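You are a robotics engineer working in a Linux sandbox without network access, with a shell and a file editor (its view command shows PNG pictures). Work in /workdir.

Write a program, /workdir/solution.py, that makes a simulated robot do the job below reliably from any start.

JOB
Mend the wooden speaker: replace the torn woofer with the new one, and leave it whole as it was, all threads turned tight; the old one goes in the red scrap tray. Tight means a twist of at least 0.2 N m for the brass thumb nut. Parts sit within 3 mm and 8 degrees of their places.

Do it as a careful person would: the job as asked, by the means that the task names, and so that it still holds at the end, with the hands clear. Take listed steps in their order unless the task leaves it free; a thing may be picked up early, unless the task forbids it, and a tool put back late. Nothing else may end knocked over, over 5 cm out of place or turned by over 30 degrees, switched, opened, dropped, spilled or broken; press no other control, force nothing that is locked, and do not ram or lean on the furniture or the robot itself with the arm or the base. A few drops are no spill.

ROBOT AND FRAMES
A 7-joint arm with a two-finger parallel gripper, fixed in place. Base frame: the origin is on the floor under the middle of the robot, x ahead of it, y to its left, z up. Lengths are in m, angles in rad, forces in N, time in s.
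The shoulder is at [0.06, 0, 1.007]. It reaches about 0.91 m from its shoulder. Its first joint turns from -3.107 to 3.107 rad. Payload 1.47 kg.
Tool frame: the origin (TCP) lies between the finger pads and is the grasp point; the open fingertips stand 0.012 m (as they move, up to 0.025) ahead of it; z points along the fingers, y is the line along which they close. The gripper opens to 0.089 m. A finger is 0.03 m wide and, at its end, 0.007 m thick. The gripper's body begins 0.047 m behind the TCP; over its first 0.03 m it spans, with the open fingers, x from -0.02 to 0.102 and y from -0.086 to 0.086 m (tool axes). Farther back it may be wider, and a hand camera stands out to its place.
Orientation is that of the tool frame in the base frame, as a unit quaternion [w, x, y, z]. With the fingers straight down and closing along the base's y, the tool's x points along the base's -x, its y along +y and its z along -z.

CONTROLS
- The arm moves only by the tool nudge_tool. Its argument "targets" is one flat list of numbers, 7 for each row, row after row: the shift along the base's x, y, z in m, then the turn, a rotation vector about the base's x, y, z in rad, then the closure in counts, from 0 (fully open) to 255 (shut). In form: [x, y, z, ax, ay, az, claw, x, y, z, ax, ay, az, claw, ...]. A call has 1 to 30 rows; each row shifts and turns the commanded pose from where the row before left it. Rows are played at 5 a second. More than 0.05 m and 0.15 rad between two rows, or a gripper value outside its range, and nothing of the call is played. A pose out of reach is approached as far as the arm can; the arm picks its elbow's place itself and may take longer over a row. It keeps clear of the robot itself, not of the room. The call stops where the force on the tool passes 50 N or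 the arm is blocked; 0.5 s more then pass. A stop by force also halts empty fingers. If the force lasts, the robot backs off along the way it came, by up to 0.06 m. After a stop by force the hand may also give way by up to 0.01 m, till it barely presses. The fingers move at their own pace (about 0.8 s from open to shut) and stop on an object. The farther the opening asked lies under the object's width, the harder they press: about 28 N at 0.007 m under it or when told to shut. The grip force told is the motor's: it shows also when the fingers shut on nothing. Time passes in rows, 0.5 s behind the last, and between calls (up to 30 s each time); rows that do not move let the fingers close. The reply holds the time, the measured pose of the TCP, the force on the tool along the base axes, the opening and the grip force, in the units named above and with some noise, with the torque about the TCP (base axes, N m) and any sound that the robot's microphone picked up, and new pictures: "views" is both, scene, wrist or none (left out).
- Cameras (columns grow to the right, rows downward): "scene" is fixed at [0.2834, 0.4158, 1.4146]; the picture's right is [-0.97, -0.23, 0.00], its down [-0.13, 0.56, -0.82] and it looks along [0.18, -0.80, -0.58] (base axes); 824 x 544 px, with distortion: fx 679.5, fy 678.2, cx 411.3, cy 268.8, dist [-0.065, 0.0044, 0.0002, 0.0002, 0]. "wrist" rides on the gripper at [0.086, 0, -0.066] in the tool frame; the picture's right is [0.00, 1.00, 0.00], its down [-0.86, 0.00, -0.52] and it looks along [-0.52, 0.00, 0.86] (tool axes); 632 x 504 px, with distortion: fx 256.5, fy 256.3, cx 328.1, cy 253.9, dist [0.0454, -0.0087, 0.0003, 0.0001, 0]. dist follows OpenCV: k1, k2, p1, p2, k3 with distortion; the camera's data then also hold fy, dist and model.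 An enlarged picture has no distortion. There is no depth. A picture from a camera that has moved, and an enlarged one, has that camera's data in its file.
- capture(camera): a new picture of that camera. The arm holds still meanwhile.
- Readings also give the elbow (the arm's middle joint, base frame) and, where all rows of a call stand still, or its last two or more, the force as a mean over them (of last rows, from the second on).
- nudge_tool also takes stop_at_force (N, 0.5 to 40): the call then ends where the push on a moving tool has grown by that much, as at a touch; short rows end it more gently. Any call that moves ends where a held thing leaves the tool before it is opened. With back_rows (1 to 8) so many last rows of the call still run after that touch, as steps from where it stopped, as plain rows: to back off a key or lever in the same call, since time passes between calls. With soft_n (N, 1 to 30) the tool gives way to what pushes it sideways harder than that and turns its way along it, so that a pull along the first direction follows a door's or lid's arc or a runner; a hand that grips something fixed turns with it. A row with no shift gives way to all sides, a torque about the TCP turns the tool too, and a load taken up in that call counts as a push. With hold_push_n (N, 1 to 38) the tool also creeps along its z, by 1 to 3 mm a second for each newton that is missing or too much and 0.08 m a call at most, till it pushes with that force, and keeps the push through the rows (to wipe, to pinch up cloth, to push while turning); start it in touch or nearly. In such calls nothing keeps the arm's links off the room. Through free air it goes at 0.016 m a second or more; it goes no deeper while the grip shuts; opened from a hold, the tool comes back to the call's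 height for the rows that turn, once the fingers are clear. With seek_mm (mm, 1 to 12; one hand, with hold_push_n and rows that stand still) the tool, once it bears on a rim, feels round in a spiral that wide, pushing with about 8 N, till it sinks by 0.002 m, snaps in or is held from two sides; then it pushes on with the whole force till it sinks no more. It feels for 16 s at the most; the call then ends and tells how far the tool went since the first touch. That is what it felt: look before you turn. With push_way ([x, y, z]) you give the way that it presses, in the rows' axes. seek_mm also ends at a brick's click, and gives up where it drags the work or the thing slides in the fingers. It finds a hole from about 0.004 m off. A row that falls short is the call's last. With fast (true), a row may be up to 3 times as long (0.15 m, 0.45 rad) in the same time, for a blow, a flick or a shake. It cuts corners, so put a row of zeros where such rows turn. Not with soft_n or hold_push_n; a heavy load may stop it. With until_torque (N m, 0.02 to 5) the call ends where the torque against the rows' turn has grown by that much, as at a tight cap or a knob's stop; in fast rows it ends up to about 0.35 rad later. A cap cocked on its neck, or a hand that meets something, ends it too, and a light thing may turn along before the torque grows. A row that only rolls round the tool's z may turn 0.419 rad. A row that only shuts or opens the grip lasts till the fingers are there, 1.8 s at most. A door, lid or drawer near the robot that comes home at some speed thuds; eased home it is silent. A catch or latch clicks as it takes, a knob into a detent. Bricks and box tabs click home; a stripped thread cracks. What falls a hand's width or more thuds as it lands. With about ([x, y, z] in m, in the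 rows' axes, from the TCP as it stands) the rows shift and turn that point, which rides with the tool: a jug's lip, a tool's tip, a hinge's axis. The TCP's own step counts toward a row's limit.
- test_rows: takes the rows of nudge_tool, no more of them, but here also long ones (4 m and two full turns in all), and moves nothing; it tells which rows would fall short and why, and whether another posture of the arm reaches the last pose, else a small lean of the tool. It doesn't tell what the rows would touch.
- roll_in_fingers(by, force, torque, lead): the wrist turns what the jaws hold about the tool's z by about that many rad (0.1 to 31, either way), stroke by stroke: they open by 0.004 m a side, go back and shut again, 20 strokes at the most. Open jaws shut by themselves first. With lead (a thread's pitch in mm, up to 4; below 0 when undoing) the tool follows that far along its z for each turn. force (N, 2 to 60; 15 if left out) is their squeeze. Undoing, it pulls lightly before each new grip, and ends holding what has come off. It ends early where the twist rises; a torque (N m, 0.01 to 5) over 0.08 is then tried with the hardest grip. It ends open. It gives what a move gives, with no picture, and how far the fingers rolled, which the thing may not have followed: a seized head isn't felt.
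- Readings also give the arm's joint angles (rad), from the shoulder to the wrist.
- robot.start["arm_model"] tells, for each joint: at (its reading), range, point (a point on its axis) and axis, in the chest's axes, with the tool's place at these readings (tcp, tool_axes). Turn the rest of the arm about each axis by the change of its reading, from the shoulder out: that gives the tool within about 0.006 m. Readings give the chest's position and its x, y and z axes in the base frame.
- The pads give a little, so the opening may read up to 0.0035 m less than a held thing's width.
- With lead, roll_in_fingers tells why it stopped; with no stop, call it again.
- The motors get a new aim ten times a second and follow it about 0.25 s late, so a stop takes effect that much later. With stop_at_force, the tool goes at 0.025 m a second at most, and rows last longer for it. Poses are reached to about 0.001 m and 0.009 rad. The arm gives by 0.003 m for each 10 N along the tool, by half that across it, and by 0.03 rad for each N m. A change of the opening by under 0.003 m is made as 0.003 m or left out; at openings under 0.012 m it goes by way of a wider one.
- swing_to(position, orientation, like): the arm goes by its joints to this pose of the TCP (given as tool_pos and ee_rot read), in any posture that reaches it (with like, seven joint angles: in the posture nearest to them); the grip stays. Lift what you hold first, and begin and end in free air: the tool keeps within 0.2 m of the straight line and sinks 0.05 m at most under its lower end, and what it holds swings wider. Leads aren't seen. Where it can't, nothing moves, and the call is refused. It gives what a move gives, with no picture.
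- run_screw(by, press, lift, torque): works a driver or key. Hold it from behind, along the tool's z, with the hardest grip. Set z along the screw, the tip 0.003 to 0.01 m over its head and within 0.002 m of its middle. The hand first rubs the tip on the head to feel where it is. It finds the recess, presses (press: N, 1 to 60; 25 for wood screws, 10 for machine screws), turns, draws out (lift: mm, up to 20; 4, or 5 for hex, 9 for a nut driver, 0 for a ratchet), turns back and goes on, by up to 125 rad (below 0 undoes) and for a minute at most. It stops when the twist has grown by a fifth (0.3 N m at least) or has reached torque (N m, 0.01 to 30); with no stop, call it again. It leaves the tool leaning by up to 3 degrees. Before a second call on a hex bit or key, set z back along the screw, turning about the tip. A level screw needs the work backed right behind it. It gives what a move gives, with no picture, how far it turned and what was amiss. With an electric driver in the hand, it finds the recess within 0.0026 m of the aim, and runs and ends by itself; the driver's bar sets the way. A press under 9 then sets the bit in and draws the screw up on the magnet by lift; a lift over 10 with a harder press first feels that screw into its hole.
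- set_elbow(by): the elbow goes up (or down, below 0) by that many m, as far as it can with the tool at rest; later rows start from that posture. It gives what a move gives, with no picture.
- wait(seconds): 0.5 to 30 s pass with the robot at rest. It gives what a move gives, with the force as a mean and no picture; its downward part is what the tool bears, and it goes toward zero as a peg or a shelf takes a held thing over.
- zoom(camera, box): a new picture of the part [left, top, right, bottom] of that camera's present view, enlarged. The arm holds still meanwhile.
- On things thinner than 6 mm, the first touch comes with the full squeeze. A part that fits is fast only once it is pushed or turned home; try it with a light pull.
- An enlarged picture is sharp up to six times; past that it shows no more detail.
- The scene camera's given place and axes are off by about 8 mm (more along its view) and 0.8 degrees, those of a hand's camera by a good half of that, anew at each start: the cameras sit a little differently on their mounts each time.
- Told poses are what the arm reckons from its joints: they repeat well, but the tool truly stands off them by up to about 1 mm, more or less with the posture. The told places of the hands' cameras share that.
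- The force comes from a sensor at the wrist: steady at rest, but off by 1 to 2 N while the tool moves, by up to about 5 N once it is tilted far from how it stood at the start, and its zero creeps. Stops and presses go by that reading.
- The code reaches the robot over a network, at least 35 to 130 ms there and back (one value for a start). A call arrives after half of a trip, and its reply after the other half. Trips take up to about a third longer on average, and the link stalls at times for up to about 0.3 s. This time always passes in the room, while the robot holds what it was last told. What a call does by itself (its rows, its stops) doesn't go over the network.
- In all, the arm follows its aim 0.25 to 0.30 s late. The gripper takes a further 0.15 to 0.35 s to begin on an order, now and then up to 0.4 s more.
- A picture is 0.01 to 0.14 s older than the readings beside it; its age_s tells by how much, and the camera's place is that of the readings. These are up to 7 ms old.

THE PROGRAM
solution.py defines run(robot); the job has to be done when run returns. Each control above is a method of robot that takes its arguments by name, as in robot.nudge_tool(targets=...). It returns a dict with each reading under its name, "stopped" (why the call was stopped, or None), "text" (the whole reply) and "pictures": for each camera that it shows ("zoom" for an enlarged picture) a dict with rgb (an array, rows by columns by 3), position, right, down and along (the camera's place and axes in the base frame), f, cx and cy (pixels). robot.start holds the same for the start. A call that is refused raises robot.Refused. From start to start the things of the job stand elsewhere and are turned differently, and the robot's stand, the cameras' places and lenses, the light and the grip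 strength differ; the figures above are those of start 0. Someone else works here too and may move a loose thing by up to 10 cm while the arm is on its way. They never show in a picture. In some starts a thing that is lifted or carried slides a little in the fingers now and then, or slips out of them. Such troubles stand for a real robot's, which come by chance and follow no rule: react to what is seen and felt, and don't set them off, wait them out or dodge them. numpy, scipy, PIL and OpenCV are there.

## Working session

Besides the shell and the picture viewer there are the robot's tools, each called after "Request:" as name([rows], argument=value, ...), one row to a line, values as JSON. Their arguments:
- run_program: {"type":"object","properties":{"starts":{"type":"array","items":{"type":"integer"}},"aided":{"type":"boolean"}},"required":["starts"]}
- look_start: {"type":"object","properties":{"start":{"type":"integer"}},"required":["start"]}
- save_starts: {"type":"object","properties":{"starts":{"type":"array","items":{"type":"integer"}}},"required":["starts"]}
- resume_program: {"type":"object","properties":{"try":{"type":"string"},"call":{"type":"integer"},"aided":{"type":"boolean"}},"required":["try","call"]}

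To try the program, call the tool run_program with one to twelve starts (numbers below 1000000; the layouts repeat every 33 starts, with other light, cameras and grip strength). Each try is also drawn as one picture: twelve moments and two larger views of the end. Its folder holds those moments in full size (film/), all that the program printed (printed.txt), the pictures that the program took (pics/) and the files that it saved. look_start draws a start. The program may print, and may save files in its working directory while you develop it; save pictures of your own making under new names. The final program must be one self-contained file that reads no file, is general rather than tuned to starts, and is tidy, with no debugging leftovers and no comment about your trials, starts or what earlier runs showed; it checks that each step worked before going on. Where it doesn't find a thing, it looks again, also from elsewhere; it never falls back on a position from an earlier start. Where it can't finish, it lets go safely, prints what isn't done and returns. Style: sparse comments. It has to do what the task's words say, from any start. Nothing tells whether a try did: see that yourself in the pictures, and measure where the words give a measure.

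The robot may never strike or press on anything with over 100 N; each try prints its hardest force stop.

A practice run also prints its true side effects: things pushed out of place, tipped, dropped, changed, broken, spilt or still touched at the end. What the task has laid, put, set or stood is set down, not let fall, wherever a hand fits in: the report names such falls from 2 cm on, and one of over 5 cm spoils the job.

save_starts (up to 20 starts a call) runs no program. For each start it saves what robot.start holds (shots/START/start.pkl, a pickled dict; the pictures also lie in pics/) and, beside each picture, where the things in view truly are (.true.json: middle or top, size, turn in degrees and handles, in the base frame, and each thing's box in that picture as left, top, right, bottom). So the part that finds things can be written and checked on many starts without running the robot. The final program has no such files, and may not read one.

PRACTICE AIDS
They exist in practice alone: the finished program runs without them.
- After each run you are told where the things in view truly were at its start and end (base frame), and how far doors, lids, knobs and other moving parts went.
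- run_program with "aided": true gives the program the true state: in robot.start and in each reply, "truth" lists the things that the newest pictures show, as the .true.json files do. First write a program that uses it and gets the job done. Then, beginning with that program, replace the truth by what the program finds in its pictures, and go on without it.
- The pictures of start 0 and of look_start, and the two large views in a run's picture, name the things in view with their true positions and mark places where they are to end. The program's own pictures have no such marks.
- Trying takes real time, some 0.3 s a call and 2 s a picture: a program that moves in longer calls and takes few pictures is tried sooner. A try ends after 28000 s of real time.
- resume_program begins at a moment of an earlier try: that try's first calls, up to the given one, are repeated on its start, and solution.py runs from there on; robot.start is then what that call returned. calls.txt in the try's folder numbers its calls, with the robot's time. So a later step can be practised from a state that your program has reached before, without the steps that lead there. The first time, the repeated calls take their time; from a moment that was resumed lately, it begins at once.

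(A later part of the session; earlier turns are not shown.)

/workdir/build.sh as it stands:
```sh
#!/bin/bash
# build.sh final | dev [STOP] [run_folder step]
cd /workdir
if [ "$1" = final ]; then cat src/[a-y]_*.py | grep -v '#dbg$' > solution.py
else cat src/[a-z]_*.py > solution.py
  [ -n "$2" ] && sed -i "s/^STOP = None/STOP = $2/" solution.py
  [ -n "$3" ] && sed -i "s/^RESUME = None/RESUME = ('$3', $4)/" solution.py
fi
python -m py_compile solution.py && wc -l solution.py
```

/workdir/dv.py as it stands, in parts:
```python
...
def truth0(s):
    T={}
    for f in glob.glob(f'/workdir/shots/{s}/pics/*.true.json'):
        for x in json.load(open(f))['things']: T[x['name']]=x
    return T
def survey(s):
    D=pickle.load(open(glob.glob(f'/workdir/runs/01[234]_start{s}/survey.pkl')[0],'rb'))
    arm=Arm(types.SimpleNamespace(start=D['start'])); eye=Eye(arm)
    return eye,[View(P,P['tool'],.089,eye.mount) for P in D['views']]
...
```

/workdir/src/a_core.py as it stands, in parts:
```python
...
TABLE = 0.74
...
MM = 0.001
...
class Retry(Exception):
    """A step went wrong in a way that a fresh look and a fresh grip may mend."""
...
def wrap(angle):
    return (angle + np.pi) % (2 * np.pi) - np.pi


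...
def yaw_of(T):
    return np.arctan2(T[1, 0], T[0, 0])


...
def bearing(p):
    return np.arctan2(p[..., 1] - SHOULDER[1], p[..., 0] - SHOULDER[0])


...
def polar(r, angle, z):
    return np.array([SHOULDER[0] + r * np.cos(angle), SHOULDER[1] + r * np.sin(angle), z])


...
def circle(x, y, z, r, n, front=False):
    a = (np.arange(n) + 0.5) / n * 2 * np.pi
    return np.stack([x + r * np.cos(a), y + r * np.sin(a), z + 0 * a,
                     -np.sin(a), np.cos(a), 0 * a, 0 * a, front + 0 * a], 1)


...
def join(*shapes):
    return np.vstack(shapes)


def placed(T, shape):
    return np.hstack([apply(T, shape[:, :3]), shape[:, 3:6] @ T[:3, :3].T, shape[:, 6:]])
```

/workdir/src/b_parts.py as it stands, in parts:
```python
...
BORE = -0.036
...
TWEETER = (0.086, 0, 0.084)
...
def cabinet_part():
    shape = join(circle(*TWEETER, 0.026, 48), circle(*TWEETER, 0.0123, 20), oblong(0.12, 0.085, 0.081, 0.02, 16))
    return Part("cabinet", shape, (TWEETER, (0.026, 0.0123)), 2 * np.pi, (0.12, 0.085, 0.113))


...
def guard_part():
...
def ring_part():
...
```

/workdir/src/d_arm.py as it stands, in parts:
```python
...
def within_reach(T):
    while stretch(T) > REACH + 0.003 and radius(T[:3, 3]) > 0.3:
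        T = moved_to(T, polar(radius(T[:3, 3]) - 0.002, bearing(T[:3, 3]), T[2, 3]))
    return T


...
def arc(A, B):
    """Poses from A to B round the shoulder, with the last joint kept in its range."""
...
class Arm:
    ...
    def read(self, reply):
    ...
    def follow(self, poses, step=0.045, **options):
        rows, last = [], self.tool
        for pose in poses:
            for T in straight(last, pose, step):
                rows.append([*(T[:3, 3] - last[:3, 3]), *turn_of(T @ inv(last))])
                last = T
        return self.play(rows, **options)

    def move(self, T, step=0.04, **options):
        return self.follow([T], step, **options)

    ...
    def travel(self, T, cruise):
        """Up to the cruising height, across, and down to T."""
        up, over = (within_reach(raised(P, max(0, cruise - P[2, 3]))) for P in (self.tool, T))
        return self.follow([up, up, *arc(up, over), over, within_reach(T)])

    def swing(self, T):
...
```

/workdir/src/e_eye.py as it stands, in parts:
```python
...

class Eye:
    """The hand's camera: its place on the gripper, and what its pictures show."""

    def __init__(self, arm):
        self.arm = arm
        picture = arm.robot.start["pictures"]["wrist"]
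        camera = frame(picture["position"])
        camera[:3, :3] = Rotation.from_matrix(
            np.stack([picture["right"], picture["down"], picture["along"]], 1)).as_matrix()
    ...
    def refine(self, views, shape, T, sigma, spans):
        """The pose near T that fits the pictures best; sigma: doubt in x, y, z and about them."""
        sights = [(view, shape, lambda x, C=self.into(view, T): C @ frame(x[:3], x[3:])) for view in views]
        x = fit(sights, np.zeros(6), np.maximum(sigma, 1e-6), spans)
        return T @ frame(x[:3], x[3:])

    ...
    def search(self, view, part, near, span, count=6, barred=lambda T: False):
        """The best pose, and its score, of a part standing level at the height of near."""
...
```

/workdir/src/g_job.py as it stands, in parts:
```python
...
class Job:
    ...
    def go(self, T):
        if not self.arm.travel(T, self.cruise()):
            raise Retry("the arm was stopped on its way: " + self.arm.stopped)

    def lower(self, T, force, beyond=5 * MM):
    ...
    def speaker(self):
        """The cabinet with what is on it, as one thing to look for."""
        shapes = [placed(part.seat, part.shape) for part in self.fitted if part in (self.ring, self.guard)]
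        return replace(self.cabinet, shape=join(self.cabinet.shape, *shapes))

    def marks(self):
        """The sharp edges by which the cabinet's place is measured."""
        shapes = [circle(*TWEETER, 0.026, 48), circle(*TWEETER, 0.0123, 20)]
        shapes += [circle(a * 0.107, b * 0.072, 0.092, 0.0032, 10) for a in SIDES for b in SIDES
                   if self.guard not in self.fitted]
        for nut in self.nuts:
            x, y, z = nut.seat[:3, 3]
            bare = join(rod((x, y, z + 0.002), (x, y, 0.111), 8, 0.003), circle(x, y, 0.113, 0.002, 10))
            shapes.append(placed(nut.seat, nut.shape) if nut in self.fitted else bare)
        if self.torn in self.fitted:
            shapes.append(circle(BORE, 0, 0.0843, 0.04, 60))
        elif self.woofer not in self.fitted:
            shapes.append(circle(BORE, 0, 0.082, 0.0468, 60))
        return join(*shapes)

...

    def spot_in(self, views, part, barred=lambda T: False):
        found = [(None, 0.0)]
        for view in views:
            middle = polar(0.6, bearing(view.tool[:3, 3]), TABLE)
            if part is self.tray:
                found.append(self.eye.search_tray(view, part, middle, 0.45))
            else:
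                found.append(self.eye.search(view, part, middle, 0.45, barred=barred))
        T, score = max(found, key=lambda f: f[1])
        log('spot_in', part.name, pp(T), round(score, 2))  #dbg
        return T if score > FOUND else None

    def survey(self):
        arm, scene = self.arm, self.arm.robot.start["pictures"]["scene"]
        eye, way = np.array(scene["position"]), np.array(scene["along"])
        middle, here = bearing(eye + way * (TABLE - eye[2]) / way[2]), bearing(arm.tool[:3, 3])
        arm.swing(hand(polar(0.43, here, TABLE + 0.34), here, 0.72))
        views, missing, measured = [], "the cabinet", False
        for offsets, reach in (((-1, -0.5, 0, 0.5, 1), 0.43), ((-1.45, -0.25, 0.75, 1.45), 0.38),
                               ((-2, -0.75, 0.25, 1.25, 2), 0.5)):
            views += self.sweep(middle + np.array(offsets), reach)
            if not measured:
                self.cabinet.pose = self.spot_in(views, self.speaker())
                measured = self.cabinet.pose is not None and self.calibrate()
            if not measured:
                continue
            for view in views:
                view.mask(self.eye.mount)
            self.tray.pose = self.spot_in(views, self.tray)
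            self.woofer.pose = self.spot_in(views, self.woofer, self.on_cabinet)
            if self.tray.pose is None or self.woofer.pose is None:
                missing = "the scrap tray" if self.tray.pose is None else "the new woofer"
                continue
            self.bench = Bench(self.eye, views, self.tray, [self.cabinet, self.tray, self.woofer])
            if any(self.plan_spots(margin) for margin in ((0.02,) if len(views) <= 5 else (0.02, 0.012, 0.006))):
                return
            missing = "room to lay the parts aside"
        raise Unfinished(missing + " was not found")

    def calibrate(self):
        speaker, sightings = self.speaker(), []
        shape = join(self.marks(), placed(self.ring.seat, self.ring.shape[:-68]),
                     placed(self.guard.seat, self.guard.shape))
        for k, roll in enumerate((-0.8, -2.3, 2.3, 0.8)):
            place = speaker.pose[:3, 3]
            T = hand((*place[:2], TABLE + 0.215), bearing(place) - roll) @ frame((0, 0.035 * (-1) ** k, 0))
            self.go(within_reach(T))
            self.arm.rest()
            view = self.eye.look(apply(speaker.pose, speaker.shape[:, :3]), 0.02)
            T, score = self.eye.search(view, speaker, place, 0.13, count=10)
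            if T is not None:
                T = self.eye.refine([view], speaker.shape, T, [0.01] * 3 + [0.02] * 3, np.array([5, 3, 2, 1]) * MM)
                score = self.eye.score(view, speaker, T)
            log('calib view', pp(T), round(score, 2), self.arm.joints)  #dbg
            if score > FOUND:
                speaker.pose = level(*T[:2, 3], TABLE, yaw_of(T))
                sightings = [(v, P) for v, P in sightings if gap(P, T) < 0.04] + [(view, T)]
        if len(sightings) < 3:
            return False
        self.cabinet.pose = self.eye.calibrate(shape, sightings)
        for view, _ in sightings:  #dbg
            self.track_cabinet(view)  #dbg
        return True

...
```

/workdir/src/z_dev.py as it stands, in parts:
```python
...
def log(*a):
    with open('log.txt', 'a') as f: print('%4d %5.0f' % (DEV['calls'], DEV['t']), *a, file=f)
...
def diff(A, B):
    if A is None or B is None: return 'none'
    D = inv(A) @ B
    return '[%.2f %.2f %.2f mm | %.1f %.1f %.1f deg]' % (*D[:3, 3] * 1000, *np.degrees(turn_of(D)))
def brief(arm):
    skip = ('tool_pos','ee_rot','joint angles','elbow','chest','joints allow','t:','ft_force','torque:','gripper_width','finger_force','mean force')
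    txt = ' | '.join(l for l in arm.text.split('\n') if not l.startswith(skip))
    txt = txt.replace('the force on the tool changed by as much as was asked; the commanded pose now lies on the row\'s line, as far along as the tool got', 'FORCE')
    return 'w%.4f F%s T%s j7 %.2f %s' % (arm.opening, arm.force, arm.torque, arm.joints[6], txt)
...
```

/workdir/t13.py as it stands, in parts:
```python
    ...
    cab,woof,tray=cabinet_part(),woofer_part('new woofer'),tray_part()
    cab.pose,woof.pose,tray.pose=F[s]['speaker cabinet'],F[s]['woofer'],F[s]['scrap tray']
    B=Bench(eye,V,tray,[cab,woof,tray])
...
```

```bash
cd /workdir && nproc && cat > t15.py <<'EOF'
from dv import *
import multiprocessing as mp
cv2.setNumThreads(1)
cab=cabinet_part(); g=guard_part(); r=ring_part()
mid=replace(cab,shape=join(cab.shape,placed(r.seat,r.shape[:-68]),placed(g.seat,g.shape[-36:])))
def one(s):
    eye,V=survey(s); x=truth0(s)['speaker cabinet']; p=np.array(x['centre'][:2]); out=f'{s:2d}'
    for shp,dzs in ((mid,(0,)),(mid,(-6,0,6))):
        R=[]; t0=time.time()
        for v in V:
            for dz in dzs:
                R.append(eye.search(v,shp,polar(.6,bearing(v.tool[:3,3]),TABLE+dz*MM),.45))
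        T,sc=max(R,key=lambda r:r[1])
        e=[np.linalg.norm(r[0][:2,3]-p) if r[0] is not None else 9 for r in R]
        bad=max([r[1] for r,k in zip(R,e) if k>.03]+[0])
        dy=np.degrees(wrap((yaw_of(T)-np.radians(x['yaw']))))
        out+=f' | {np.linalg.norm(T[:2,3]-p)*1000:4.1f}mm {dy:5.1f} sc {sc:.2f} bad {bad:.2f} {time.time()-t0:.1f}s'
    return out
with mp.Pool(4) as P: print('\n'.join(P.map(one,range(33))))
EOF
OMP_NUM_THREADS=1 OPENBLAS_NUM_THREADS=1 python t15.py
```

```text
2
 0 |  2.3mm  -1.4 sc 0.50 bad 0.20 2.3s |  3.5mm  -0.2 sc 0.69 bad 0.21 5.8s
 1 |  5.4mm   0.8 sc 0.64 bad 0.21 2.3s |  5.6mm  -0.2 sc 0.70 bad 0.21 5.9s
 2 |  3.0mm   0.2 sc 0.68 bad 0.25 2.5s |  3.1mm   0.3 sc 0.69 bad 0.25 5.5s
 3 |  4.9mm   0.1 sc 0.56 bad 0.20 2.2s |  2.8mm   0.2 sc 0.69 bad 0.20 5.2s
 4 |  5.1mm   0.2 sc 0.68 bad 0.23 2.3s |  5.5mm   0.2 sc 0.68 bad 0.24 5.9s
 5 |  3.1mm   1.3 sc 0.68 bad 0.19 2.5s |  2.8mm   1.2 sc 0.68 bad 0.21 5.4s
 6 |  9.2mm   0.1 sc 0.66 bad 0.20 2.3s |  9.2mm   0.1 sc 0.66 bad 0.24 5.6s
 7 |  6.4mm   0.2 sc 0.69 bad 0.21 2.2s |  6.5mm   0.2 sc 0.70 bad 0.21 5.5s
 8 |  2.6mm   0.1 sc 0.67 bad 0.21 2.2s |  2.4mm  -0.2 sc 0.69 bad 0.23 5.5s
 9 |  5.5mm  -0.3 sc 0.70 bad 0.17 2.4s |  5.5mm  -0.3 sc 0.70 bad 0.18 5.8s
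10 |  3.1mm  -0.3 sc 0.71 bad 0.19 2.2s |  2.7mm  -0.2 sc 0.72 bad 0.20 5.5s
11 |  0.8mm   0.5 sc 0.71 bad 0.20 2.2s |  0.7mm   0.5 sc 0.71 bad 0.23 5.6s
12 |  2.2mm  -0.2 sc 0.69 bad 0.19 2.2s |  1.8mm  -0.2 sc 0.70 bad 0.19 5.2s
13 |  1.7mm  -0.0 sc 0.72 bad 0.19 2.2s |  1.7mm  -0.0 sc 0.72 bad 0.20 5.6s
14 |  2.6mm   0.0 sc 0.71 bad 0.17 2.3s |  2.6mm   0.0 sc 0.71 bad 0.19 5.6s
15 |  6.3mm  -0.1 sc 0.72 bad 0.21 2.3s |  6.3mm  -0.1 sc 0.72 bad 0.21 5.5s
16 |  8.7mm   0.9 sc 0.39 bad 0.23 2.2s |  6.9mm   0.5 sc 0.54 bad 0.24 5.6s
17 |  9.7mm  -0.4 sc 0.66 bad 0.21 2.2s |  8.9mm  -0.4 sc 0.67 bad 0.26 5.6s
18 |  6.9mm   0.7 sc 0.67 bad 0.19 2.3s |  7.7mm   0.7 sc 0.68 bad 0.22 5.4s
19 |  3.4mm   0.1 sc 0.70 bad 0.20 2.2s |  3.4mm   0.1 sc 0.70 bad 0.22 5.5s
20 |  7.3mm   0.2 sc 0.68 bad 0.23 2.3s |  7.3mm   0.2 sc 0.68 bad 0.24 5.6s
21 |  2.8mm   0.8 sc 0.74 bad 0.21 2.3s |  3.1mm   0.8 sc 0.74 bad 0.21 5.5s
22 |  2.2mm   0.5 sc 0.73 bad 0.17 2.2s |  2.1mm   0.5 sc 0.73 bad 0.18 5.5s
23 |  4.1mm   0.9 sc 0.73 bad 0.17 2.3s |  4.1mm   0.9 sc 0.73 bad 0.19 5.5s
24 |  5.0mm   0.1 sc 0.70 bad 0.22 2.0s |  5.1mm   0.1 sc 0.70 bad 0.22 4.0s
25 |  6.1mm  -0.8 sc 0.67 bad 0.20 1.7s |  5.1mm  -0.9 sc 0.70 bad 0.23 4.1s
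26 |  4.9mm  -0.2 sc 0.72 bad 0.21 1.7s |  4.9mm  -0.2 sc 0.72 bad 0.23 3.3s
27 |  4.3mm  -0.2 sc 0.63 bad 0.20 1.9s |  4.2mm  -0.3 sc 0.66 bad 0.20 4.4s
28 |  4.7mm  -0.6 sc 0.67 bad 0.18 1.8s |  4.7mm  -0.6 sc 0.67 bad 0.20 4.1s
29 |  3.2mm  -0.3 sc 0.69 bad 0.25 1.7s |  3.2mm  -0.3 sc 0.69 bad 0.25 3.2s
30 |  3.1mm   0.2 sc 0.50 bad 0.21 1.5s |  4.2mm  -0.2 sc 0.53 bad 0.22 3.1s
31 |  5.7mm   0.3 sc 0.70 bad 0.22 1.6s |  5.2mm   0.2 sc 0.71 bad 0.24 3.6s
32 |  4.1mm  -0.3 sc 0.70 bad 0.20 1.6s |  4.3mm  -0.5 sc 0.71 bad 0.20 3.9s
```

```bash
cd /workdir && python - <<'EOF'
import re
p='src/g_job.py'; s=open(p).read()
s=s.replace('''        shapes = [placed(part.seat, part.shape) for part in self.fitted if part in (self.ring, self.guard)]
        return replace(self.cabinet, shape=join(self.cabinet.shape, *shapes))
''','''        shapes = [self.cabinet.shape]
        if self.ring in self.fitted:
            shapes += [circle(BORE, 0, 0.098, r, 70) for r in self.ring.rings[1]]
        else:
            shapes.append(self.bore())
        if self.guard in self.fitted:
            shapes.append(circle(0, 0, 0.14, 0.011, 36))
        return replace(self.cabinet, shape=join(*shapes))

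    def bore(self):
        filled = self.torn in self.fitted or self.woofer in self.fitted
        return circle(BORE, 0, 0.0843, 0.04, 60) if filled else circle(BORE, 0, 0.082, 0.0468, 60)
''')
s=s.replace('''        shapes = [circle(*TWEETER, 0.026, 48), circle(*TWEETER, 0.0123, 20)]
        shapes += [circle(a * 0.107''','''        shapes = [circle(*TWEETER, 0.026, 48), circle(*TWEETER, 0.0123, 20), self.bore()]
        shapes += [circle(a * 0.107''')
s=s.replace('''        if self.torn in self.fitted:
            shapes.append(circle(BORE, 0, 0.0843, 0.04, 60))
        elif self.woofer not in self.fitted:
            shapes.append(circle(BORE, 0, 0.082, 0.0468, 60))
''','')
s=s.replace('''    def spot_in(self, views, part, barred=lambda T: False):''','''    def spot_in(self, views, part, barred=lambda T: False, errors=(0,)):''')
s=s.replace('''                found.append(self.eye.search(view, part, middle, 0.45, barred=barred))''','''                found += [self.eye.search(view, part, middle + (0, 0, dz), 0.45, barred=barred) for dz in errors]''')
s=s.replace('''self.spot_in(views, self.speaker())''','''self.spot_in(views, self.speaker(), errors=np.arange(-2, 3) * 5 * MM)''')
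s=s.replace('''            T, score = self.eye.search(view, speaker, place, 0.13, count=10)
            if T is not None:
                T = self.eye.refine([view], speaker.shape, T, [0.01] * 3 + [0.02] * 3, np.array([5, 3, 2, 1]) * MM)
''','''            T, score = best_of(self.eye.search(view, speaker, place + (0, 0, dz), 0.13)
                               for dz in np.arange(-4, 5) * 4 * MM)
            if T is not None:
                T = self.eye.refine([view], speaker.shape, T, [5 * MM] * 3 + [0.01] * 3, np.array([3, 2, 1]) * MM)
''')
s=s.replace("T, score = max(found, key=lambda f: f[1])","T, score = best_of(found)").replace("found = [(None, 0.0)]","found = []")
s=s.replace('''            raise Retry("the arm was stopped on its way: " + self.arm.stopped)
''','''            raise Retry("the arm was stopped on its way: " + self.arm.stopped)
''')
open(p,'w').write(s)
p='src/e_eye.py'; s=open(p).read()
s=s.replace('''class Eye:''','''def best_of(found):
    return max([(None, 0.0), *found], key=lambda pose_and_score: pose_and_score[1])


class Eye:''')
open(p,'w').write(s)
p='src/d_arm.py'; s=open(p).read()
s=s.replace('''        return self.follow([up, up, *arc(up, over), over, within_reach(T)])
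''','''        if not self.follow([up, up, *arc(up, over), over]):
            return False
        if abs(self.joints[2]) > 0.25:
            log('elbow', self.joints)  #dbg
            self.read(self.robot.set_elbow(by=0.2))
            log('elbow', self.joints, diff(over, self.tool), brief(self))  #dbg
        return self.move(within_reach(T)) if over[2, 3] > T[2, 3] + MM else True
''')
open(p,'w').write(s)
EOF
./build.sh dev 7
```

```text
1240 solution.py
```

Request:
run_program(starts=[1,16,0,8], aided=true)

```text
start 1: the program ran to its end; ended at 114 s after 69 calls; force stops 0; side effects: sp cap black is still touched; picture: runs/016_start1/film.png
truly, at the start (base frame, m): speaker cabinet middle [0.594, 0.079, 0.796], turned -43.0 degrees; woofer middle [0.864, 0.179, 0.774], turned -115.0 degrees; clamp ring middle [0.568, 0.104, 0.832], turned -43.0 degrees; brass thumb nut middle [0.521, 0.053, 0.845], turned -43.0 degrees; brass thumb nut middle [0.615, 0.154, 0.845], turned -43.0 degrees; red terminal cap middle [0.613, 0.037, 0.836], turned -43.0 degrees; black terminal cap middle [0.637, 0.064, 0.836], turned -43.0 degrees; wire guard middle [0.594, 0.079, 0.852], turned -43.0 degrees; torn woofer middle [0.58, 0.092, 0.806], turned -43.0 degrees; scrap tray top [0.569, 0.364, 0.744], turned -45.0 degrees; red scrap tray middle [0.569, 0.364, 0.755], turned -45.0 degrees
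truly, at the end (base frame, m): speaker cabinet middle [0.594, 0.079, 0.796], turned -43.0 degrees; woofer middle [0.864, 0.179, 0.774], turned -115.0 degrees; clamp ring middle [0.568, 0.104, 0.832], turned -43.0 degrees; brass thumb nut middle [0.521, 0.053, 0.845], turned -43.0 degrees; brass thumb nut middle [0.615, 0.154, 0.845], turned -43.0 degrees; red terminal cap middle [0.613, 0.037, 0.836], turned -43.0 degrees; black terminal cap middle [0.637, 0.064, 0.836], turned -43.0 degrees; wire guard middle [0.3, 0.426, 0.768], turned 40.0 degrees; torn woofer middle [0.58, 0.092, 0.806], turned -43.0 degrees; red scrap tray middle [0.569, 0.364, 0.755], turned -45.0 degrees; body sleeve middle [0.997, -0.106, 0.775], turned -45.0 degrees
FAILED Retry('the fingers met something over the red cap')

start 16: the program ran to its end; ended at 348 s after 186 calls; force stops 0; side effects: none; picture: runs/016_start16/film.png
truly, at the start (base frame, m): speaker cabinet middle [0.706, -0.045, 0.796], turned -27.0 degrees; woofer middle [0.802, 0.131, 0.774], turned 133.0 degrees; clamp ring middle [0.674, -0.029, 0.832], turned -27.0 degrees; brass thumb nut middle [0.643, -0.091, 0.845], turned -27.0 degrees; brass thumb nut middle [0.705, 0.032, 0.845], turned -27.0 degrees; red terminal cap middle [0.736, -0.081, 0.836], turned -27.0 degrees; black terminal cap middle [0.752, -0.048, 0.836], turned -27.0 degrees; wire guard middle [0.706, -0.045, 0.852], turned -27.0 degrees; torn woofer middle [0.689, -0.037, 0.806], turned -27.0 degrees; scrap tray top [0.64, 0.293, 0.744], turned -45.0 degrees; red scrap tray middle [0.64, 0.293, 0.755], turned -45.0 degrees; blue channel board middle [0.38, 0.54, 0.756], turned -45.0 degrees; green channel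 board middle [0.334, 0.585, 0.756], turned -45.0 degrees; needle meter middle [0.449, 0.619, 0.751], turned -45.0 degrees
truly, at the end (base frame, m): speaker cabinet middle [0.706, -0.045, 0.796], turned -27.0 degrees; woofer middle [0.802, 0.131, 0.774], turned 133.0 degrees; clamp ring middle [0.674, -0.029, 0.832], turned -27.0 degrees; brass thumb nut middle [0.643, -0.091, 0.845], turned -27.0 degrees; brass thumb nut middle [0.495, 0.012, 0.747], turned -72.0 degrees; wire guard middle [0.341, 0.33, 0.768], turned 40.0 degrees; torn woofer middle [0.689, -0.037, 0.806], turned -27.0 degrees; scrap tray top [0.64, 0.293, 0.744], turned -45.0 degrees; red scrap tray middle [0.64, 0.293, 0.755], turned -45.0 degrees
FAILED Retry('the fingers missed the thumb nut')

start 0: the program ran to its end; ended at 432 s after 250 calls; force stops 0; side effects: none; picture: runs/016_start0/film.png
truly, at the start (base frame, m): speaker cabinet middle [0.344, -0.394, 0.796], turned -88.0 degrees; woofer middle [0.614, -0.434, 0.774], turned -86.0 degrees; clamp ring middle [0.343, -0.358, 0.832], turned -88.0 degrees; brass thumb nut middle [0.274, -0.36, 0.845], turned -88.0 degrees; brass thumb nut middle [0.412, -0.356, 0.845], turned -88.0 degrees; red terminal cap middle [0.327, -0.437, 0.836], turned -88.0 degrees; black terminal cap middle [0.363, -0.436, 0.836], turned -88.0 degrees; wire guard middle [0.344, -0.394, 0.852], turned -88.0 degrees; torn woofer middle [0.344, -0.375, 0.806], turned -88.0 degrees; scrap tray top [0.56, -0.145, 0.744], turned -90.0 degrees
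truly, at the end (base frame, m): speaker cabinet middle [0.344, -0.394, 0.796], turned -88.0 degrees; woofer middle [0.614, -0.434, 0.774], turned -86.0 degrees; clamp ring middle [0.34, -0.175, 0.746], turned -90.0 degrees; brass thumb nut middle [0.294, -0.576, 0.747], turned -164.0 degrees; brass thumb nut middle [0.479, -0.337, 0.747], turned -67.0 degrees; black terminal cap middle [0.499, -0.446, 0.749], turned -90.0 degrees; wire guard middle [0.393, 0.07, 0.768], turned -30.0 degrees; scrap tray top [0.56, -0.145, 0.744], turned -90.0 degrees; red scrap tray middle [0.56, -0.145, 0.755], turned -90.0 degrees
done

start 8: the program ran to its end; ended at 104 s after 65 calls; force stops 0; side effects: sp cap black is still touched; picture: runs/016_start8/film.png
truly, at the start (base frame, m): speaker cabinet middle [0.674, 0.044, 0.796], turned -42.0 degrees; woofer middle [0.918, 0.083, 0.774], turned 162.0 degrees; clamp ring middle [0.647, 0.067, 0.832], turned -42.0 degrees; brass thumb nut middle [0.602, 0.016, 0.845], turned -42.0 degrees; brass thumb nut middle [0.693, 0.119, 0.845], turned -42.0 degrees; red terminal cap middle [0.694, 0.002, 0.836], turned -42.0 degrees; black terminal cap middle [0.718, 0.029, 0.836], turned -42.0 degrees; wire guard middle [0.674, 0.044, 0.852], turned -42.0 degrees; torn woofer middle [0.66, 0.056, 0.806], turned -42.0 degrees; scrap tray top [0.64, 0.364, 0.744], turned -45.0 degrees; blue channel board middle [0.38, 0.61, 0.756], turned -45.0 degrees; green channel board middle [0.334, 0.656, 0.756], turned -45.0 degrees; red scrap tray middle [0.64, 0.364, 0.755], turned -45.0 degrees; needle meter middle [0.449, 0.69, 0.751], turned -45.0 degrees
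truly, at the end (base frame, m): speaker cabinet middle [0.674, 0.044, 0.796], turned -42.0 degrees; woofer middle [0.918, 0.083, 0.774], turned 162.0 degrees; clamp ring middle [0.647, 0.067, 0.832], turned -42.0 degrees; brass thumb nut middle [0.602, 0.016, 0.845], turned -42.0 degrees; brass thumb nut middle [0.693, 0.119, 0.845], turned -42.0 degrees; red terminal cap middle [0.694, 0.002, 0.836], turned -42.0 degrees; black terminal cap middle [0.718, 0.029, 0.836], turned -41.0 degrees; wire guard middle [0.34, 0.401, 0.768], turned 40.0 degrees; torn woofer middle [0.66, 0.056, 0.806], turned -42.0 degrees; scrap tray top [0.64, 0.364, 0.744], turned -45.0 degrees; red scrap tray middle [0.64, 0.364, 0.755], turned -45.0 degrees; body sleeve middle [1.068, -0.106, 0.775], turned -45.0 degrees
FAILED Retry('the fingers met something over the red cap')
```

```bash
cd /workdir; sed -n '12,$p' runs/016_start0/log.txt | cut -c1-230 | grep -v '^.\{10\} spot' ; for s in 1 16; do echo "=== $s"; grep -v '^  File\|^    \S' runs/016_start$s/log.txt | tail -14 | cut -c1-230; done
```

```text
  19    32 elbow [-0.32  0.   -0.67  2.08 -0.    1.06 -2.35]
  20    33 elbow [-0.32  0.   -0.67  2.08 -0.    1.06 -2.34] [-0.10 -0.74 -0.20 mm | -0.1 -0.2 0.3 deg] w0.0888 F[ 0.   0.1 -0.2] T[-0.01  0.01  0.01] j7 -2.34 out of reach, approached as far as the arm can: row 1
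  22    34 calib view (0.3498 -0.3864 0.7470 y-88.1 t0.2) 0.59 [-0.32  0.   -0.67  2.08 -0.    1.06 -2.34]
  24    45 elbow [-0.32 -0.03 -0.55  2.1  -0.02  1.07  2.37]
  25    46 elbow [-0.32 -0.03 -0.55  2.1  -0.02  1.07  2.37] [-0.75 -0.09 -0.10 mm | 0.0 0.3 -0.1 deg] w0.0888 F[-0.5 -0.1 -0.5] T[ 0.02 -0.06  0.01] j7 2.37 out of reach, approached as far as the arm can: row 1
  27    47 calib view (0.3374 -0.3892 0.7469 y-88.2 t0.4) 0.57 [-0.32 -0.03 -0.55  2.1  -0.02  1.07  2.37]
  28    51 elbow [-0.4   0.14 -0.53  1.92  0.08  1.1   0.79]
  29    52 elbow [-0.4   0.14 -0.53  1.93  0.08  1.1   0.79] [-0.49 0.37 -0.70 mm | -0.2 -0.1 0.2 deg] w0.0888 F[0.3 0.5 0.1] T[-0.08  0.04  0.01] j7 0.79 out of reach, approached as far as the arm can: row 1
  31    53 calib view (0.3398 -0.3994 0.7470 y-88.1 t0.2) 0.61 [-0.4   0.14 -0.53  1.93  0.08  1.1   0.79]
  31    53 calib0 [   -2.76     2.31     9.57    -1.24    -3.39     0.95   344.66  -393.2    740.   -1540.45] 0.47160179180791295
  31    53 calib1 [   -2.34     2.24     9.62    -1.41    -5.03    -0.35   344.63  -393.32   740.   -1540.08]
  31    53 cabinet [0.11 -0.07 -0.27 mm | 0.0 -0.0 0.0 deg] 0.57 0.63
  31    53 cabinet [-0.23 0.08 -0.02 mm | -0.0 0.0 0.0 deg] 0.58 0.58
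  31    53 cabinet [0.17 -0.03 -0.02 mm | -0.0 -0.0 -0.0 deg] 0.54 0.56
  31    53 cabinet [-0.25 0.08 -0.13 mm | 0.0 -0.0 0.0 deg] 0.59 0.61
  31    53 == step 1 take_off wire guard
  32    58 elbow [-0.42  0.09 -0.53  2.06  0.06  1.    0.55]
  33    59 elbow [-0.42  0.09 -0.53  2.06  0.06  1.    0.56] [-0.12 -0.12 -0.50 mm | 0.2 -0.1 -0.0 deg] w0.0888 F[0.2 0.3 0. ] T[-0.03  0.03  0.  ] j7 0.56 out of reach, approached as far as the arm can: row 1
  35    60 cabinet [-0.28 -0.13 0.09 mm | 0.0 -0.0 -0.0 deg] 0.58 0.59
  35    60 inspect wire guard [-0.33 -0.23 0.16 mm | 0.7 0.1 -0.1 deg] 0.5 true-est [-0.06 -0.95  0.34] yaw 0.3 tilt 0
  36    63 elbow [-0.43  0.11 -0.53  2.05  0.07  1.    0.54]
  37    64 elbow [-0.43  0.11 -0.53  2.05  0.07  1.    0.54] [0.18 0.03 1.00 mm | 0.2 -0.1 -0.0 deg] w0.0460 F[ 0.  -0.2 -0.1] T[0.04 0.03 0.  ] j7 0.54 out of reach, approached as far as the arm can: row 1
  48    74 grasp wire guard [-0.33 0.22 0.50 mm | 0.3 0.3 0.6 deg] 0.0 w0.0296 F[-2.9  0.8  1. ] T[-0.02 -0.07  0.01] j7 0.52 
  49    76    ! nudge_tool  heard: pop
  49    76 lift w0.0296 F[ 0.3  0.3 -1.7] T[-0.04  0.04  0.  ] j7 0.53 heard: pop
  51    77 hold wire guard [-0.54 -0.08 0.08 mm | 0.5 0.3 -0.2 deg] 0.49 true-est [ 0.4  -1.51  0.53] yaw 0.3 tilt 0
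  54    83 hold wire guard [-0.11 -0.01 -0.03 mm | 0.0 0.0 0.1 deg] 0.55 true-est [ 0.79 -0.64  0.36] yaw 0.0 tilt 0
  56    88 lower [0.89 0.06 0.24] w0.0296 F[-0.3  0.2 -1.8] T[-0.02 -0.04  0.  ] j7 0.75 stopped in row 6: FORCE
  58    90 == step 2 take_off red cap
  59    95 elbow [-0.41  0.08 -0.56  2.16  0.06  0.91  0.53]
  60    96 elbow [-0.41  0.08 -0.56  2.16  0.05  0.91  0.53] [0.21 0.25 -0.40 mm | -0.0 0.2 -0.2 deg] w0.0460 F[ 0.  -0.2  0.4] T[0.04 0.02 0.01] j7 0.53 out of reach, approached as far as the arm can: row 1
  62    97 cabinet [0.26 -0.02 -0.10 mm | 0.0 -0.0 0.0 deg] 0.69 0.72
  62    97 inspect red cap [-0.04 0.04 -2.24 mm | -0.0 -0.0 0.0 deg] 0.68 true-est [-0.96 -1.18  2.24] yaw 0.2 tilt 0
  63    99 elbow [-0.49  0.26 -0.57  1.97  0.17  0.96  0.39]
  64   100 elbow [-0.49  0.26 -0.57  1.97  0.17  0.96  0.4 ] [-0.25 -0.16 0.10 mm | -0.0 0.2 -0.2 deg] w0.0279 F[0.1 0.3 0. ] T[-0.05  0.03  0.01] j7 0.40 out of reach, approached as far as the arm can: row 1
  75   110 grasp red cap [-0.26 0.24 0.00 mm | 0.5 0.0 -0.2 deg] 0.0 w0.0160 F[-0.1 -0.3  0.5] T[ 0.07 -0.01 -0.01] j7 0.35 
  76   112    ! nudge_tool  heard: pop
  76   112 lift w0.0160 F[0.3 0.2 0.2] T[0.   0.03 0.  ] j7 0.36 heard: pop
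  78   113 hold red cap [-0.23 -0.18 -0.24 mm | 0.0 -0.3 0.0 deg] 0.43 true-est [-0.89 -1.01 -0.25] yaw 0.2 tilt 0
  79   115 elbow [-0.77  0.75 -0.5   1.22  0.36  1.25  0.31]
  80   116 elbow [-0.87  0.72 -0.33  1.23  0.24  1.23  0.37] [-0.04 0.40 -0.40 mm | -0.1 -0.2 0.3 deg] w0.0160 F[ 0.2 -0.2 -0.1] T[0.04 0.05 0.  ] j7 0.37 out of reach, approached as far as the arm can: row 1
  82   117 hold red cap [-0.28 -0.17 -0.30 mm | 0.0 -0.3 0.0 deg] 0.41 true-est [-0.25 -1.27  0.01] yaw -0.3 tilt 0
  84   122 lower [-0.1  -0.26 -0.2 ] w0.0160 F[-0.3  0.   1.2] T[ 0.02 -0.04  0.01] j7 0.34 stopped in row 7: FORCE
  86   125 == step 3 take_off black cap
  87   127 elbow [-0.56  0.15 -0.35  2.08  0.07  0.93  0.58]
  88   128 elbow [-0.56  0.15 -0.35  2.07  0.07  0.93  0.58] [0.44 -0.36 0.30 mm | 0.4 -0.4 -0.0 deg] w0.0279 F[ 0.1 -0.2 -0.1] T[ 0.05  0.01 -0.01] j7 0.58 out of reach, approached as far as the arm can: row 1
  90   129 cabinet [0.22 -0.14 -0.08 mm | 0.0 -0.0 -0.0 deg] 0.74 0.67
  90   129 inspect black cap [0.03 0.02 -0.25 mm | -0.0 -0.0 -0.0 deg] 0.57 true-est [-0.93 -1.22  0.25] yaw 0.2 tilt 0
  91   131 elbow [-0.63  0.3  -0.37  1.89  0.13  0.98  0.49]
  92   132 elbow [-0.63  0.29 -0.37  1.89  0.13  0.98  0.49] [0.17 -0.56 0.10 mm | -0.0 0.2 -0.0 deg] w0.0279 F[ 0.1  0.  -0.4] T[0.   0.03 0.  ] j7 0.49 out of reach, approached as far as the arm can: row 1
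 103   142 grasp black cap [-0.65 -0.09 0.70 mm | -0.1 -0.4 -0.0 deg] 0.0 w0.0160 F[-1.3  0.4  0.6] T[0.02 0.06 0.  ] j7 0.46 
 104   144    ! nudge_tool  heard: pop
 104   144 lift w0.0160 F[ 0.4  0.2 -0.2] T[-0.02  0.05 -0.02] j7 0.47 heard: pop
 106   145 hold black cap [-0.06 -0.30 -0.04 mm | 0.0 0.0 0.0 deg] 0.37 true-est [-0.07 -1.37  0.04] yaw 0.2 tilt 0
 107   148 elbow [-0.58  0.62 -0.31  1.39  0.2   1.17  0.66]
 108   148 elbow [-0.58  0.62 -0.31  1.39  0.2   1.17  0.66] [-0.05 0.20 0.10 mm | 0.1 0.1 -0.1 deg] w0.0160 F[-0.3  0.2  0. ] T[-0.01 -0.03 -0.01] j7 0.66 out of reach, approached as far as the arm can: row 1
 110   150 hold black cap [-0.18 -0.18 -0.24 mm | 0.0 0.1 0.0 deg] 0.24 true-est [-1.17 -1.5  -0.25] yaw -0.7 tilt 0
 112   154 lower [ 0.   -0.05 -0.1 ] w0.0160 F[-0.1  0.1  1.1] T[ 0.02  0.01 -0.01] j7 0.63 stopped in row 6: FORCE
 114   157 == step 4 take_off thumb nut
 115   160 elbow [-0.38  0.07 -0.34  2.17  0.04  0.91  0.8 ]
 116   161 elbow [-0.38  0.07 -0.34  2.16  0.04  0.91  0.8 ] [0.32 -0.51 0.20 mm | 0.2 -0.2 0.1 deg] w0.0279 F[ 0.5 -0.2  0.2] T[0.06 0.08 0.  ] j7 0.80 out of reach, approached as far as the arm can: row 1
 118   162 cabinet [0.37 -0.19 -0.66 mm | -0.0 0.0 0.1 deg] 0.63 0.46
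 118   162 inspect thumb nut [0.01 -0.14 -1.78 mm | 0.0 0.0 0.0 deg] 0.78 true-est [-0.34 -0.76  1.78] yaw 0.2 tilt 0
 119   164 elbow [-0.44  0.19 -0.37  2.02  0.08  0.95  0.69]
 120   165 elbow [-0.44  0.19 -0.37  2.02  0.08  0.95  0.69] [-0.23 0.18 -0.20 mm | -0.3 -0.2 -0.0 deg] w0.0380 F[ 0.1 -0.3 -0.3] T[0.07 0.02 0.  ] j7 0.69 out of reach, approached as far as the arm can: row 1
 131   175 grasp thumb nut [-0.32 0.08 -0.90 mm | -0.1 -0.4 -0.2 deg] 0.0 w0.0260 F[1.2 0.  0.1] T[ 0.02 -0.02  0.01] j7 0.66 
 132   177 stroke 8 [ 0.41 -0.36  0.87] w0.0256 F[ 1.8 -2.3  0.3] T[-0.11  0.1  -0.04] j7 -2.58 
 135   186 stroke 13 [ 0.41 -0.36  0.87] w0.0252 F[ 0.5 -0.8 -1.4] T[ 0.08  0.01 -0.01] j7 -2.57 
 138   195 stroke 13 [ 0.41 -0.36  0.87] w0.0260 F[-0.4 -0.6  0.6] T[ 0.06 -0.01  0.  ] j7 -2.57 
 141   203 stroke 13 [ 0.41 -0.36  0.87] w0.0256 F[ 1.  -2.6 -0.4] T[-0.01  0.03 -0.03] j7 -2.58 
 144   213 stroke 13 [ 0.41 -0.35  0.87] w0.0252 F[ 1.4 -1.3 -2.1] T[-0.01  0.03  0.03] j7 -2.58 
 147   223 stroke 13 [ 0.41 -0.35  0.87] w0.0260 F[ 0.8 -1.2  0.8] T[0.07 0.03 0.01] j7 -2.58 
 150   232 stroke 13 [ 0.41 -0.36  0.87] w0.0260 F[ 0.6 -0.4  0.6] T[ 0.07 -0.03 -0.02] j7 -2.58 
 153   240 stroke 13 [ 0.41 -0.35  0.88] w0.0252 F[ 0.3  0.  -0.2] T[ 0.03  0.04 -0.01] j7 -2.58 
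 156   248 stroke 6 [ 0.41 -0.36  0.88] w0.0256 F[ 0.  -0.1  0.3] T[ 0.03  0.   -0.01] j7 0.27 
 157   256    ! roll_in_fingers it has come off its thread and is still held
 157   256 undo [ 0.41 -0.36  0.88] w0.0256 F[ 0.7 -0.5 -0.3] T[ 0.09  0.11 -0.01] j7 -2.63 fingers rolled: -2.967 | strokes: 2 | stopped: it has come off its thread and is still held
 159   259 lift w0.0256 F[ 0.4 -0.2 -0.5] T[0.04 0.07 0.  ] j7 -2.63 
 161   260 hold thumb nut [0.09 -0.20 0.02 mm | 0.0 0.3 -0.0 deg] -0.01 true-est [-0.04 -1.07 -4.33] yaw -66.3 tilt 1
 164   266 hold thumb nut [-0.07 -0.05 0.18 mm | 0.0 0.2 -0.0 deg] 0.06 true-est [-0.75 -0.5  -4.48] yaw -66.8 tilt 0
 166   270 lower [-0.28 -0.7   4.3 ] w0.0256 F[ 0.2 -0.2  0.3] T[ 0.02  0.01 -0.01] j7 -0.74 stopped in row 3: FORCE
 168   273 == step 5 take_off thumb nut
 169   277 elbow [-0.64 -0.24 -0.33  2.48 -0.09  0.88  0.64]
 170   278 elbow [-0.64 -0.24 -0.33  2.48 -0.09  0.88  0.63] [0.26 0.15 0.30 mm | 0.4 -0.2 -0.2 deg] w0.0376 F[0.1 0.2 0.4] T[-0.01  0.01  0.  ] j7 0.63 out of reach, approached as far as the arm can: row 1
 172   279 cabinet [-0.02 -0.30 -0.60 mm | 0.0 0.0 -0.1 deg] 0.66 0.5
 172   279 inspect thumb nut [-0.05 -0.21 -0.80 mm | 0.0 -0.0 0.0 deg] 0.7 true-est [-0.34 -0.58  0.8 ] yaw 0.2 tilt 0
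 173   281 elbow [-0.65 -0.09 -0.38  2.33 -0.04  0.89  0.53]
 174   282 elbow [-0.65 -0.09 -0.38  2.34 -0.04  0.89  0.54] [0.24 -0.04 0.50 mm | 0.0 -0.2 -0.2 deg] w0.0376 F[0.1 0.2 0.4] T[-0.01  0.02 -0.01] j7 0.54 out of reach, approached as far as the arm can: row 1
 185   292 grasp thumb nut [-0.46 0.04 0.10 mm | 0.1 0.2 0.3 deg] 0.0 w0.0260 F[-2.5 -0.8  1.1] T[ 0.15  0.05 -0.03] j7 0.52 
 186   294 stroke 8 [ 0.27 -0.36  0.86] w0.0252 F[-1.5 -3.9  0.1] T[ 0.1   0.02 -0.01] j7 -2.81 
 189   304 stroke 13 [ 0.27 -0.36  0.87] w0.0256 F[ 0.4 -0.3  0.5] T[ 0.07  0.07 -0.02] j7 -2.79 
 192   313 stroke 13 [ 0.27 -0.36  0.87] w0.0260 F[-0.2 -1.7 -3. ] T[ 0.02 -0.13  0.02] j7 -2.80 
 195   323 stroke 13 [ 0.27 -0.36  0.87] w0.0256 F[-1.6 -3.5 -2.2] T[-0.02  0.01 -0.02] j7 -2.79 
 198   332 stroke 13 [ 0.27 -0.36  0.87] w0.0256 F[-0.1 -0.3 -0.6] T[-0.01 -0.06  0.03] j7 -2.79 
 201   343 stroke 13 [ 0.27 -0.36  0.87] w0.0260 F[ 0.3 -1.6 -2.9] T[-0.01 -0.06  0.02] j7 -2.78 
 204   352 stroke 13 [ 0.27 -0.36  0.87] w0.0256 F[-1.4 -4.3 -2.1] T[ 0.05  0.   -0.03] j7 -2.78 
 207   361 stroke 13 [ 0.27 -0.36  0.88] w0.0252 F[ 0.1 -0.1  0.3] T[ 0.05  0.03 -0.02] j7 -2.79 
 210   368 stroke 4 [ 0.27 -0.36  0.88] w0.0260 F[-0.1 -0.1  0.3] T[ 0.06  0.01 -0.02] j7 0.94 
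 211   377    ! roll_in_fingers it has come off its thread and is still held
 211   377 undo [ 0.27 -0.36  0.88] w0.0260 F[ 0.1 -0.1 -0.3] T[ 0.03  0.01 -0.01] j7 -2.71 fingers rolled: -3.665 | strokes: 2 | stopped: it has come off its thread and is still held
 213   380 lift w0.0260 F[ 0.   0.1 -0.2] T[0.02 0.01 0.  ] j7 -2.69 
 215   381 hold thumb nut [0.03 -0.08 -0.06 mm | 0.0 -0.1 0.0 deg] -0.01 true-est [-0.9  -1.16 -4.14] yaw -64.0 tilt 0
 217   388 elbow [-0.59  0.74 -0.85  1.43  0.57  1.22  0.24]
 218   390 elbow [-1.02  0.58 -0.22  1.45  0.13  1.12  0.48] [0.42 0.31 0.20 mm | -0.0 0.1 -0.3 deg] w0.0260 F[-0.1  0.1 -0.2] T[ 0.   -0.02 -0.01] j7 0.48 out of reach, approached as far as the arm can: row 1
 220   391 hold thumb nut [-0.15 0.02 0.01 mm | 0.0 -0.6 0.0 deg] 0.05 true-est [-0.69 -1.16 -3.81] yaw -63.8 tilt 1
 222   396 lower [ 0.02 -0.65  4.5 ] w0.0260 F[0.  0.1 1. ] T[ 0.04  0.01 -0.02] j7 0.48 stopped in row 4: FORCE
 224   398 == step 6 take_off clamp ring
 227   404 cabinet [0.17 -0.03 0.05 mm | -0.0 -0.0 0.0 deg] 0.74 0.73
 227   404 inspect clamp ring [0.18 -0.08 0.00 mm | -0.1 0.1 -0.3 deg] 0.76 true-est [-0.46 -0.46 -0.  ] yaw 0.5 tilt 0
 239   416 grasp clamp ring [0.20 -0.36 -0.20 mm | 0.3 0.0 -0.3 deg] 0.0 w0.0156 F[ 0.4 -0.1  0.5] T[-0.02  0.03  0.02] j7 -0.86 
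 240   418 lift w0.0156 F[ 0.1  0.1 -1.1] T[ 0.09  0.02 -0.03] j7 -0.86 
 242   419 hold clamp ring [0.44 0.71 0.06 mm | -0.1 0.3 0.5 deg] 0.67 true-est [-0.45 -0.31 -0.76] yaw -0.2 tilt 0
 243   422 elbow [-0.72 -0.52  0.31  2.71  0.19  0.94 -0.55]
 244   423 elbow [-0.72 -0.52  0.31  2.71  0.19  0.94 -0.55] [-0.40 0.40 0.20 mm | -0.1 -0.0 0.3 deg] w0.0156 F[ 0.   0.1 -1.1] T[ 0.1   0.01 -0.01] j7 -0.55 out of reach, approached as far as the arm can: row 1
 246   424 hold clamp ring [-0.03 0.08 0.00 mm | 0.0 0.1 -0.0 deg] 0.61 true-est [-0.6  -0.38  0.08] yaw -0.7 tilt 0
 248   429 lower [ 0.31 -0.1   0.15] w0.0156 F[0.2 0.3 0.9] T[ 0.07  0.12 -0.02] j7 -0.46 stopped in row 6: FORCE
 250   432 == end
=== 1
  50    84 hold wire guard [0.12 -0.15 0.10 mm | 0.4 0.1 -0.1 deg] 0.55 true-est [0.45 0.38 0.  ] yaw 0.1 tilt 0
  53    90 hold wire guard [-0.04 0.06 0.04 mm | -0.4 0.1 0.1 deg] 0.61 true-est [-0.67 -0.52 -0.34] yaw -0.1 tilt 0
  55    95 lower [0.17 0.61 0.24] w0.0296 F[-0.1 -0.4  0.4] T[-0.05 -0.05 -0.01] j7 0.34 stopped in row 7: FORCE
  57    98 == step 2 take_off red cap
  58   102 elbow [ 0.64  0.27 -0.54  1.95  0.17  0.97  0.77]
  59   103 elbow [ 0.64  0.27 -0.54  1.95  0.17  0.97  0.77] [0.12 -0.03 0.10 mm | 0.1 -0.0 -0.1 deg] w0.0460 F[ 0.1 -0.2  0. ] T[ 0.02  0.03 -0.01] j7 0.77 out of reach, approached as far as the arm can: row 1
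  61   104 cabinet [0.17 0.03 0.13 mm | -0.0 -0.0 -0.0 deg] 0.73 0.76
  61   104 inspect red cap [-0.03 0.06 -0.67 mm | -0.0 0.0 0.0 deg] 0.75 true-est [ 0.39 -0.08  0.67] yaw -0.0 tilt 0
  62   106 elbow [ 0.53  0.4  -0.53  1.78  0.24  1.03  0.65]
  63   107 elbow [ 0.53  0.4  -0.53  1.78  0.24  1.03  0.65] [-0.02 -0.14 -0.10 mm | 0.1 -0.0 -0.1 deg] w0.0281 F[-0.1 -0.2  0.2] T[ 0.03 -0.01  0.  ] j7 0.65 out of reach, approached as far as the arm can: row 1
  69   114 Traceback (most recent call last):
                                                               ~~~~^^^^^^^^
<run_path>.Retry: the fingers met something over the red cap

=== 16
 157   292 hold thumb nut [-0.03 0.01 -0.01 mm | -0.0 -0.4 -0.0 deg] 0.1 true-est [-0.25 -0.53 -5.68] yaw 62.0 tilt 0
 166   329 lower [  65.73 -141.57    6.59] w0.0260 F[ 0.3 -0.1  0.7] T[0.02 0.05 0.01] j7 -3.05 stopped in row 3: FORCE
 168   332 == step 5 take_off thumb nut
 169   334 elbow [-0.9   1.89  2.2   1.92 -1.55  2.4  -3.06]
 170   335 elbow [-0.9   1.89  2.2   1.92 -1.55  2.4  -3.06] [-119.46 -28.77 -0.20 mm | -12.1 0.3 101.8 deg] w0.0380 F[0.3 0.  0.5] T[0.01 0.03 0.01] j7 -3.06 out of reach, approached as far as the arm can: row 1
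 172   336 cabinet [0.17 0.73 0.54 mm | -0.0 0.0 0.0 deg] 0.38 0.42
 172   336 inspect thumb nut [-0.04 0.11 0.79 mm | -0.0 -0.0 -0.0 deg] 0.0 true-est [ 0.28 -0.62 -0.78] yaw -0.4 tilt 0
 173   337 elbow [-0.9   1.89  2.2   1.92 -1.55  2.4  -3.06]
 174   338 elbow [-0.9   1.89  2.2   1.92 -1.55  2.4  -3.06] [-168.61 -28.77 -0.20 mm | -12.1 0.3 101.8 deg] w0.0380 F[ 0.5 -0.1  0.3] T[0.02 0.07 0.01] j7 -3.06 out of reach, approached as far as the arm can: row 1
 186   348 grasp thumb nut [-168.61 -28.77 -34.71 mm | -12.1 0.2 101.9 deg] 0.0 w0.0000 F[ 0.4 -0.1  0.4] T[0.02 0.05 0.01] j7 -3.06 
 186   348 Traceback (most recent call last):
                                                               ~~~~^^^^^^^^
<run_path>.Retry: the fingers missed the thumb nut
```

```bash
cd /workdir && sed -n '60,72p' runs/016_start1/calls.txt | cut -c1-300; echo; sed -n '118,133p' runs/016_start0/calls.txt | cut -c1-300; grep -n '^ 1[5-6][0-9]' runs/016_start16/log.txt | cut -c1-200; ls runs/016_start1 runs/016_start1/film
```

```text
60 104.0 s wait
61 104.1 s capture
62 106.2 s nudge_tool
63 107.2 s set_elbow
64 108.1 s nudge_tool
65 109.0 s nudge_tool
66 109.9 s nudge_tool
67 110.8 s nudge_tool
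68 111.8 s nudge_tool
69 113.8 s nudge_tool

118 161.7 s zoom
119 163.8 s nudge_tool
120 164.7 s set_elbow
121 165.4 s nudge_tool
122 166.2 s nudge_tool
123 167.0 s nudge_tool
124 167.8 s nudge_tool
125 168.6 s nudge_tool
126 170.4 s nudge_tool
127 171.2 s nudge_tool
128 171.9 s nudge_tool
129 172.7 s nudge_tool
130 173.5 s nudge_tool
131 174.7 s nudge_tool
132 177.1 s nudge_tool
133 181.4 s nudge_tool
76: 151   286 lift w0.0260 F[ 0.1  0.  -0.1] T[0.   0.02 0.01] j7 -2.88 
77: 153   288 hold thumb nut [-0.02 -0.07 0.09 mm | 0.0 0.2 -0.0 deg] 0.02 true-est [-0.21 -0.55 -5.18] yaw 61.2 tilt 0
78: 154   290 elbow [-0.72  1.57  1.95  1.55 -1.58  1.95 -3.06]
79: 155   291 elbow [-0.73  1.55  1.93  1.55 -1.55  1.93 -3.06] [209.97 -37.70 -4.62 mm | -0.2 -0.1 107.0 deg] w0.0260 F[ 0.5  0.1 -0.2] T[-0.01  0.07  0.01] j7 -3.06 out of reach, approached as far a
80: 157   292 hold thumb nut [-0.03 0.01 -0.01 mm | -0.0 -0.4 -0.0 deg] 0.1 true-est [-0.25 -0.53 -5.68] yaw 62.0 tilt 0
81: 166   329 lower [  65.73 -141.57    6.59] w0.0260 F[ 0.3 -0.1  0.7] T[0.02 0.05 0.01] j7 -3.05 stopped in row 3: FORCE
82: 168   332 == step 5 take_off thumb nut
83: 169   334 elbow [-0.9   1.89  2.2   1.92 -1.55  2.4  -3.06]
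runs/016_start1:
calls.txt
film
film.png
log.txt
pics
printed.txt
solution.py
state01.pkl
state02.pkl
views.pkl

runs/016_start1/film:
00_0s.png
01_13s.png
02_19s.png
03_36s.png
04_46s.png
05_64s.png
06_69s.png
07_81s.png
08_88s.png
09_102s.png
10_107s.png
11_114s.png
```

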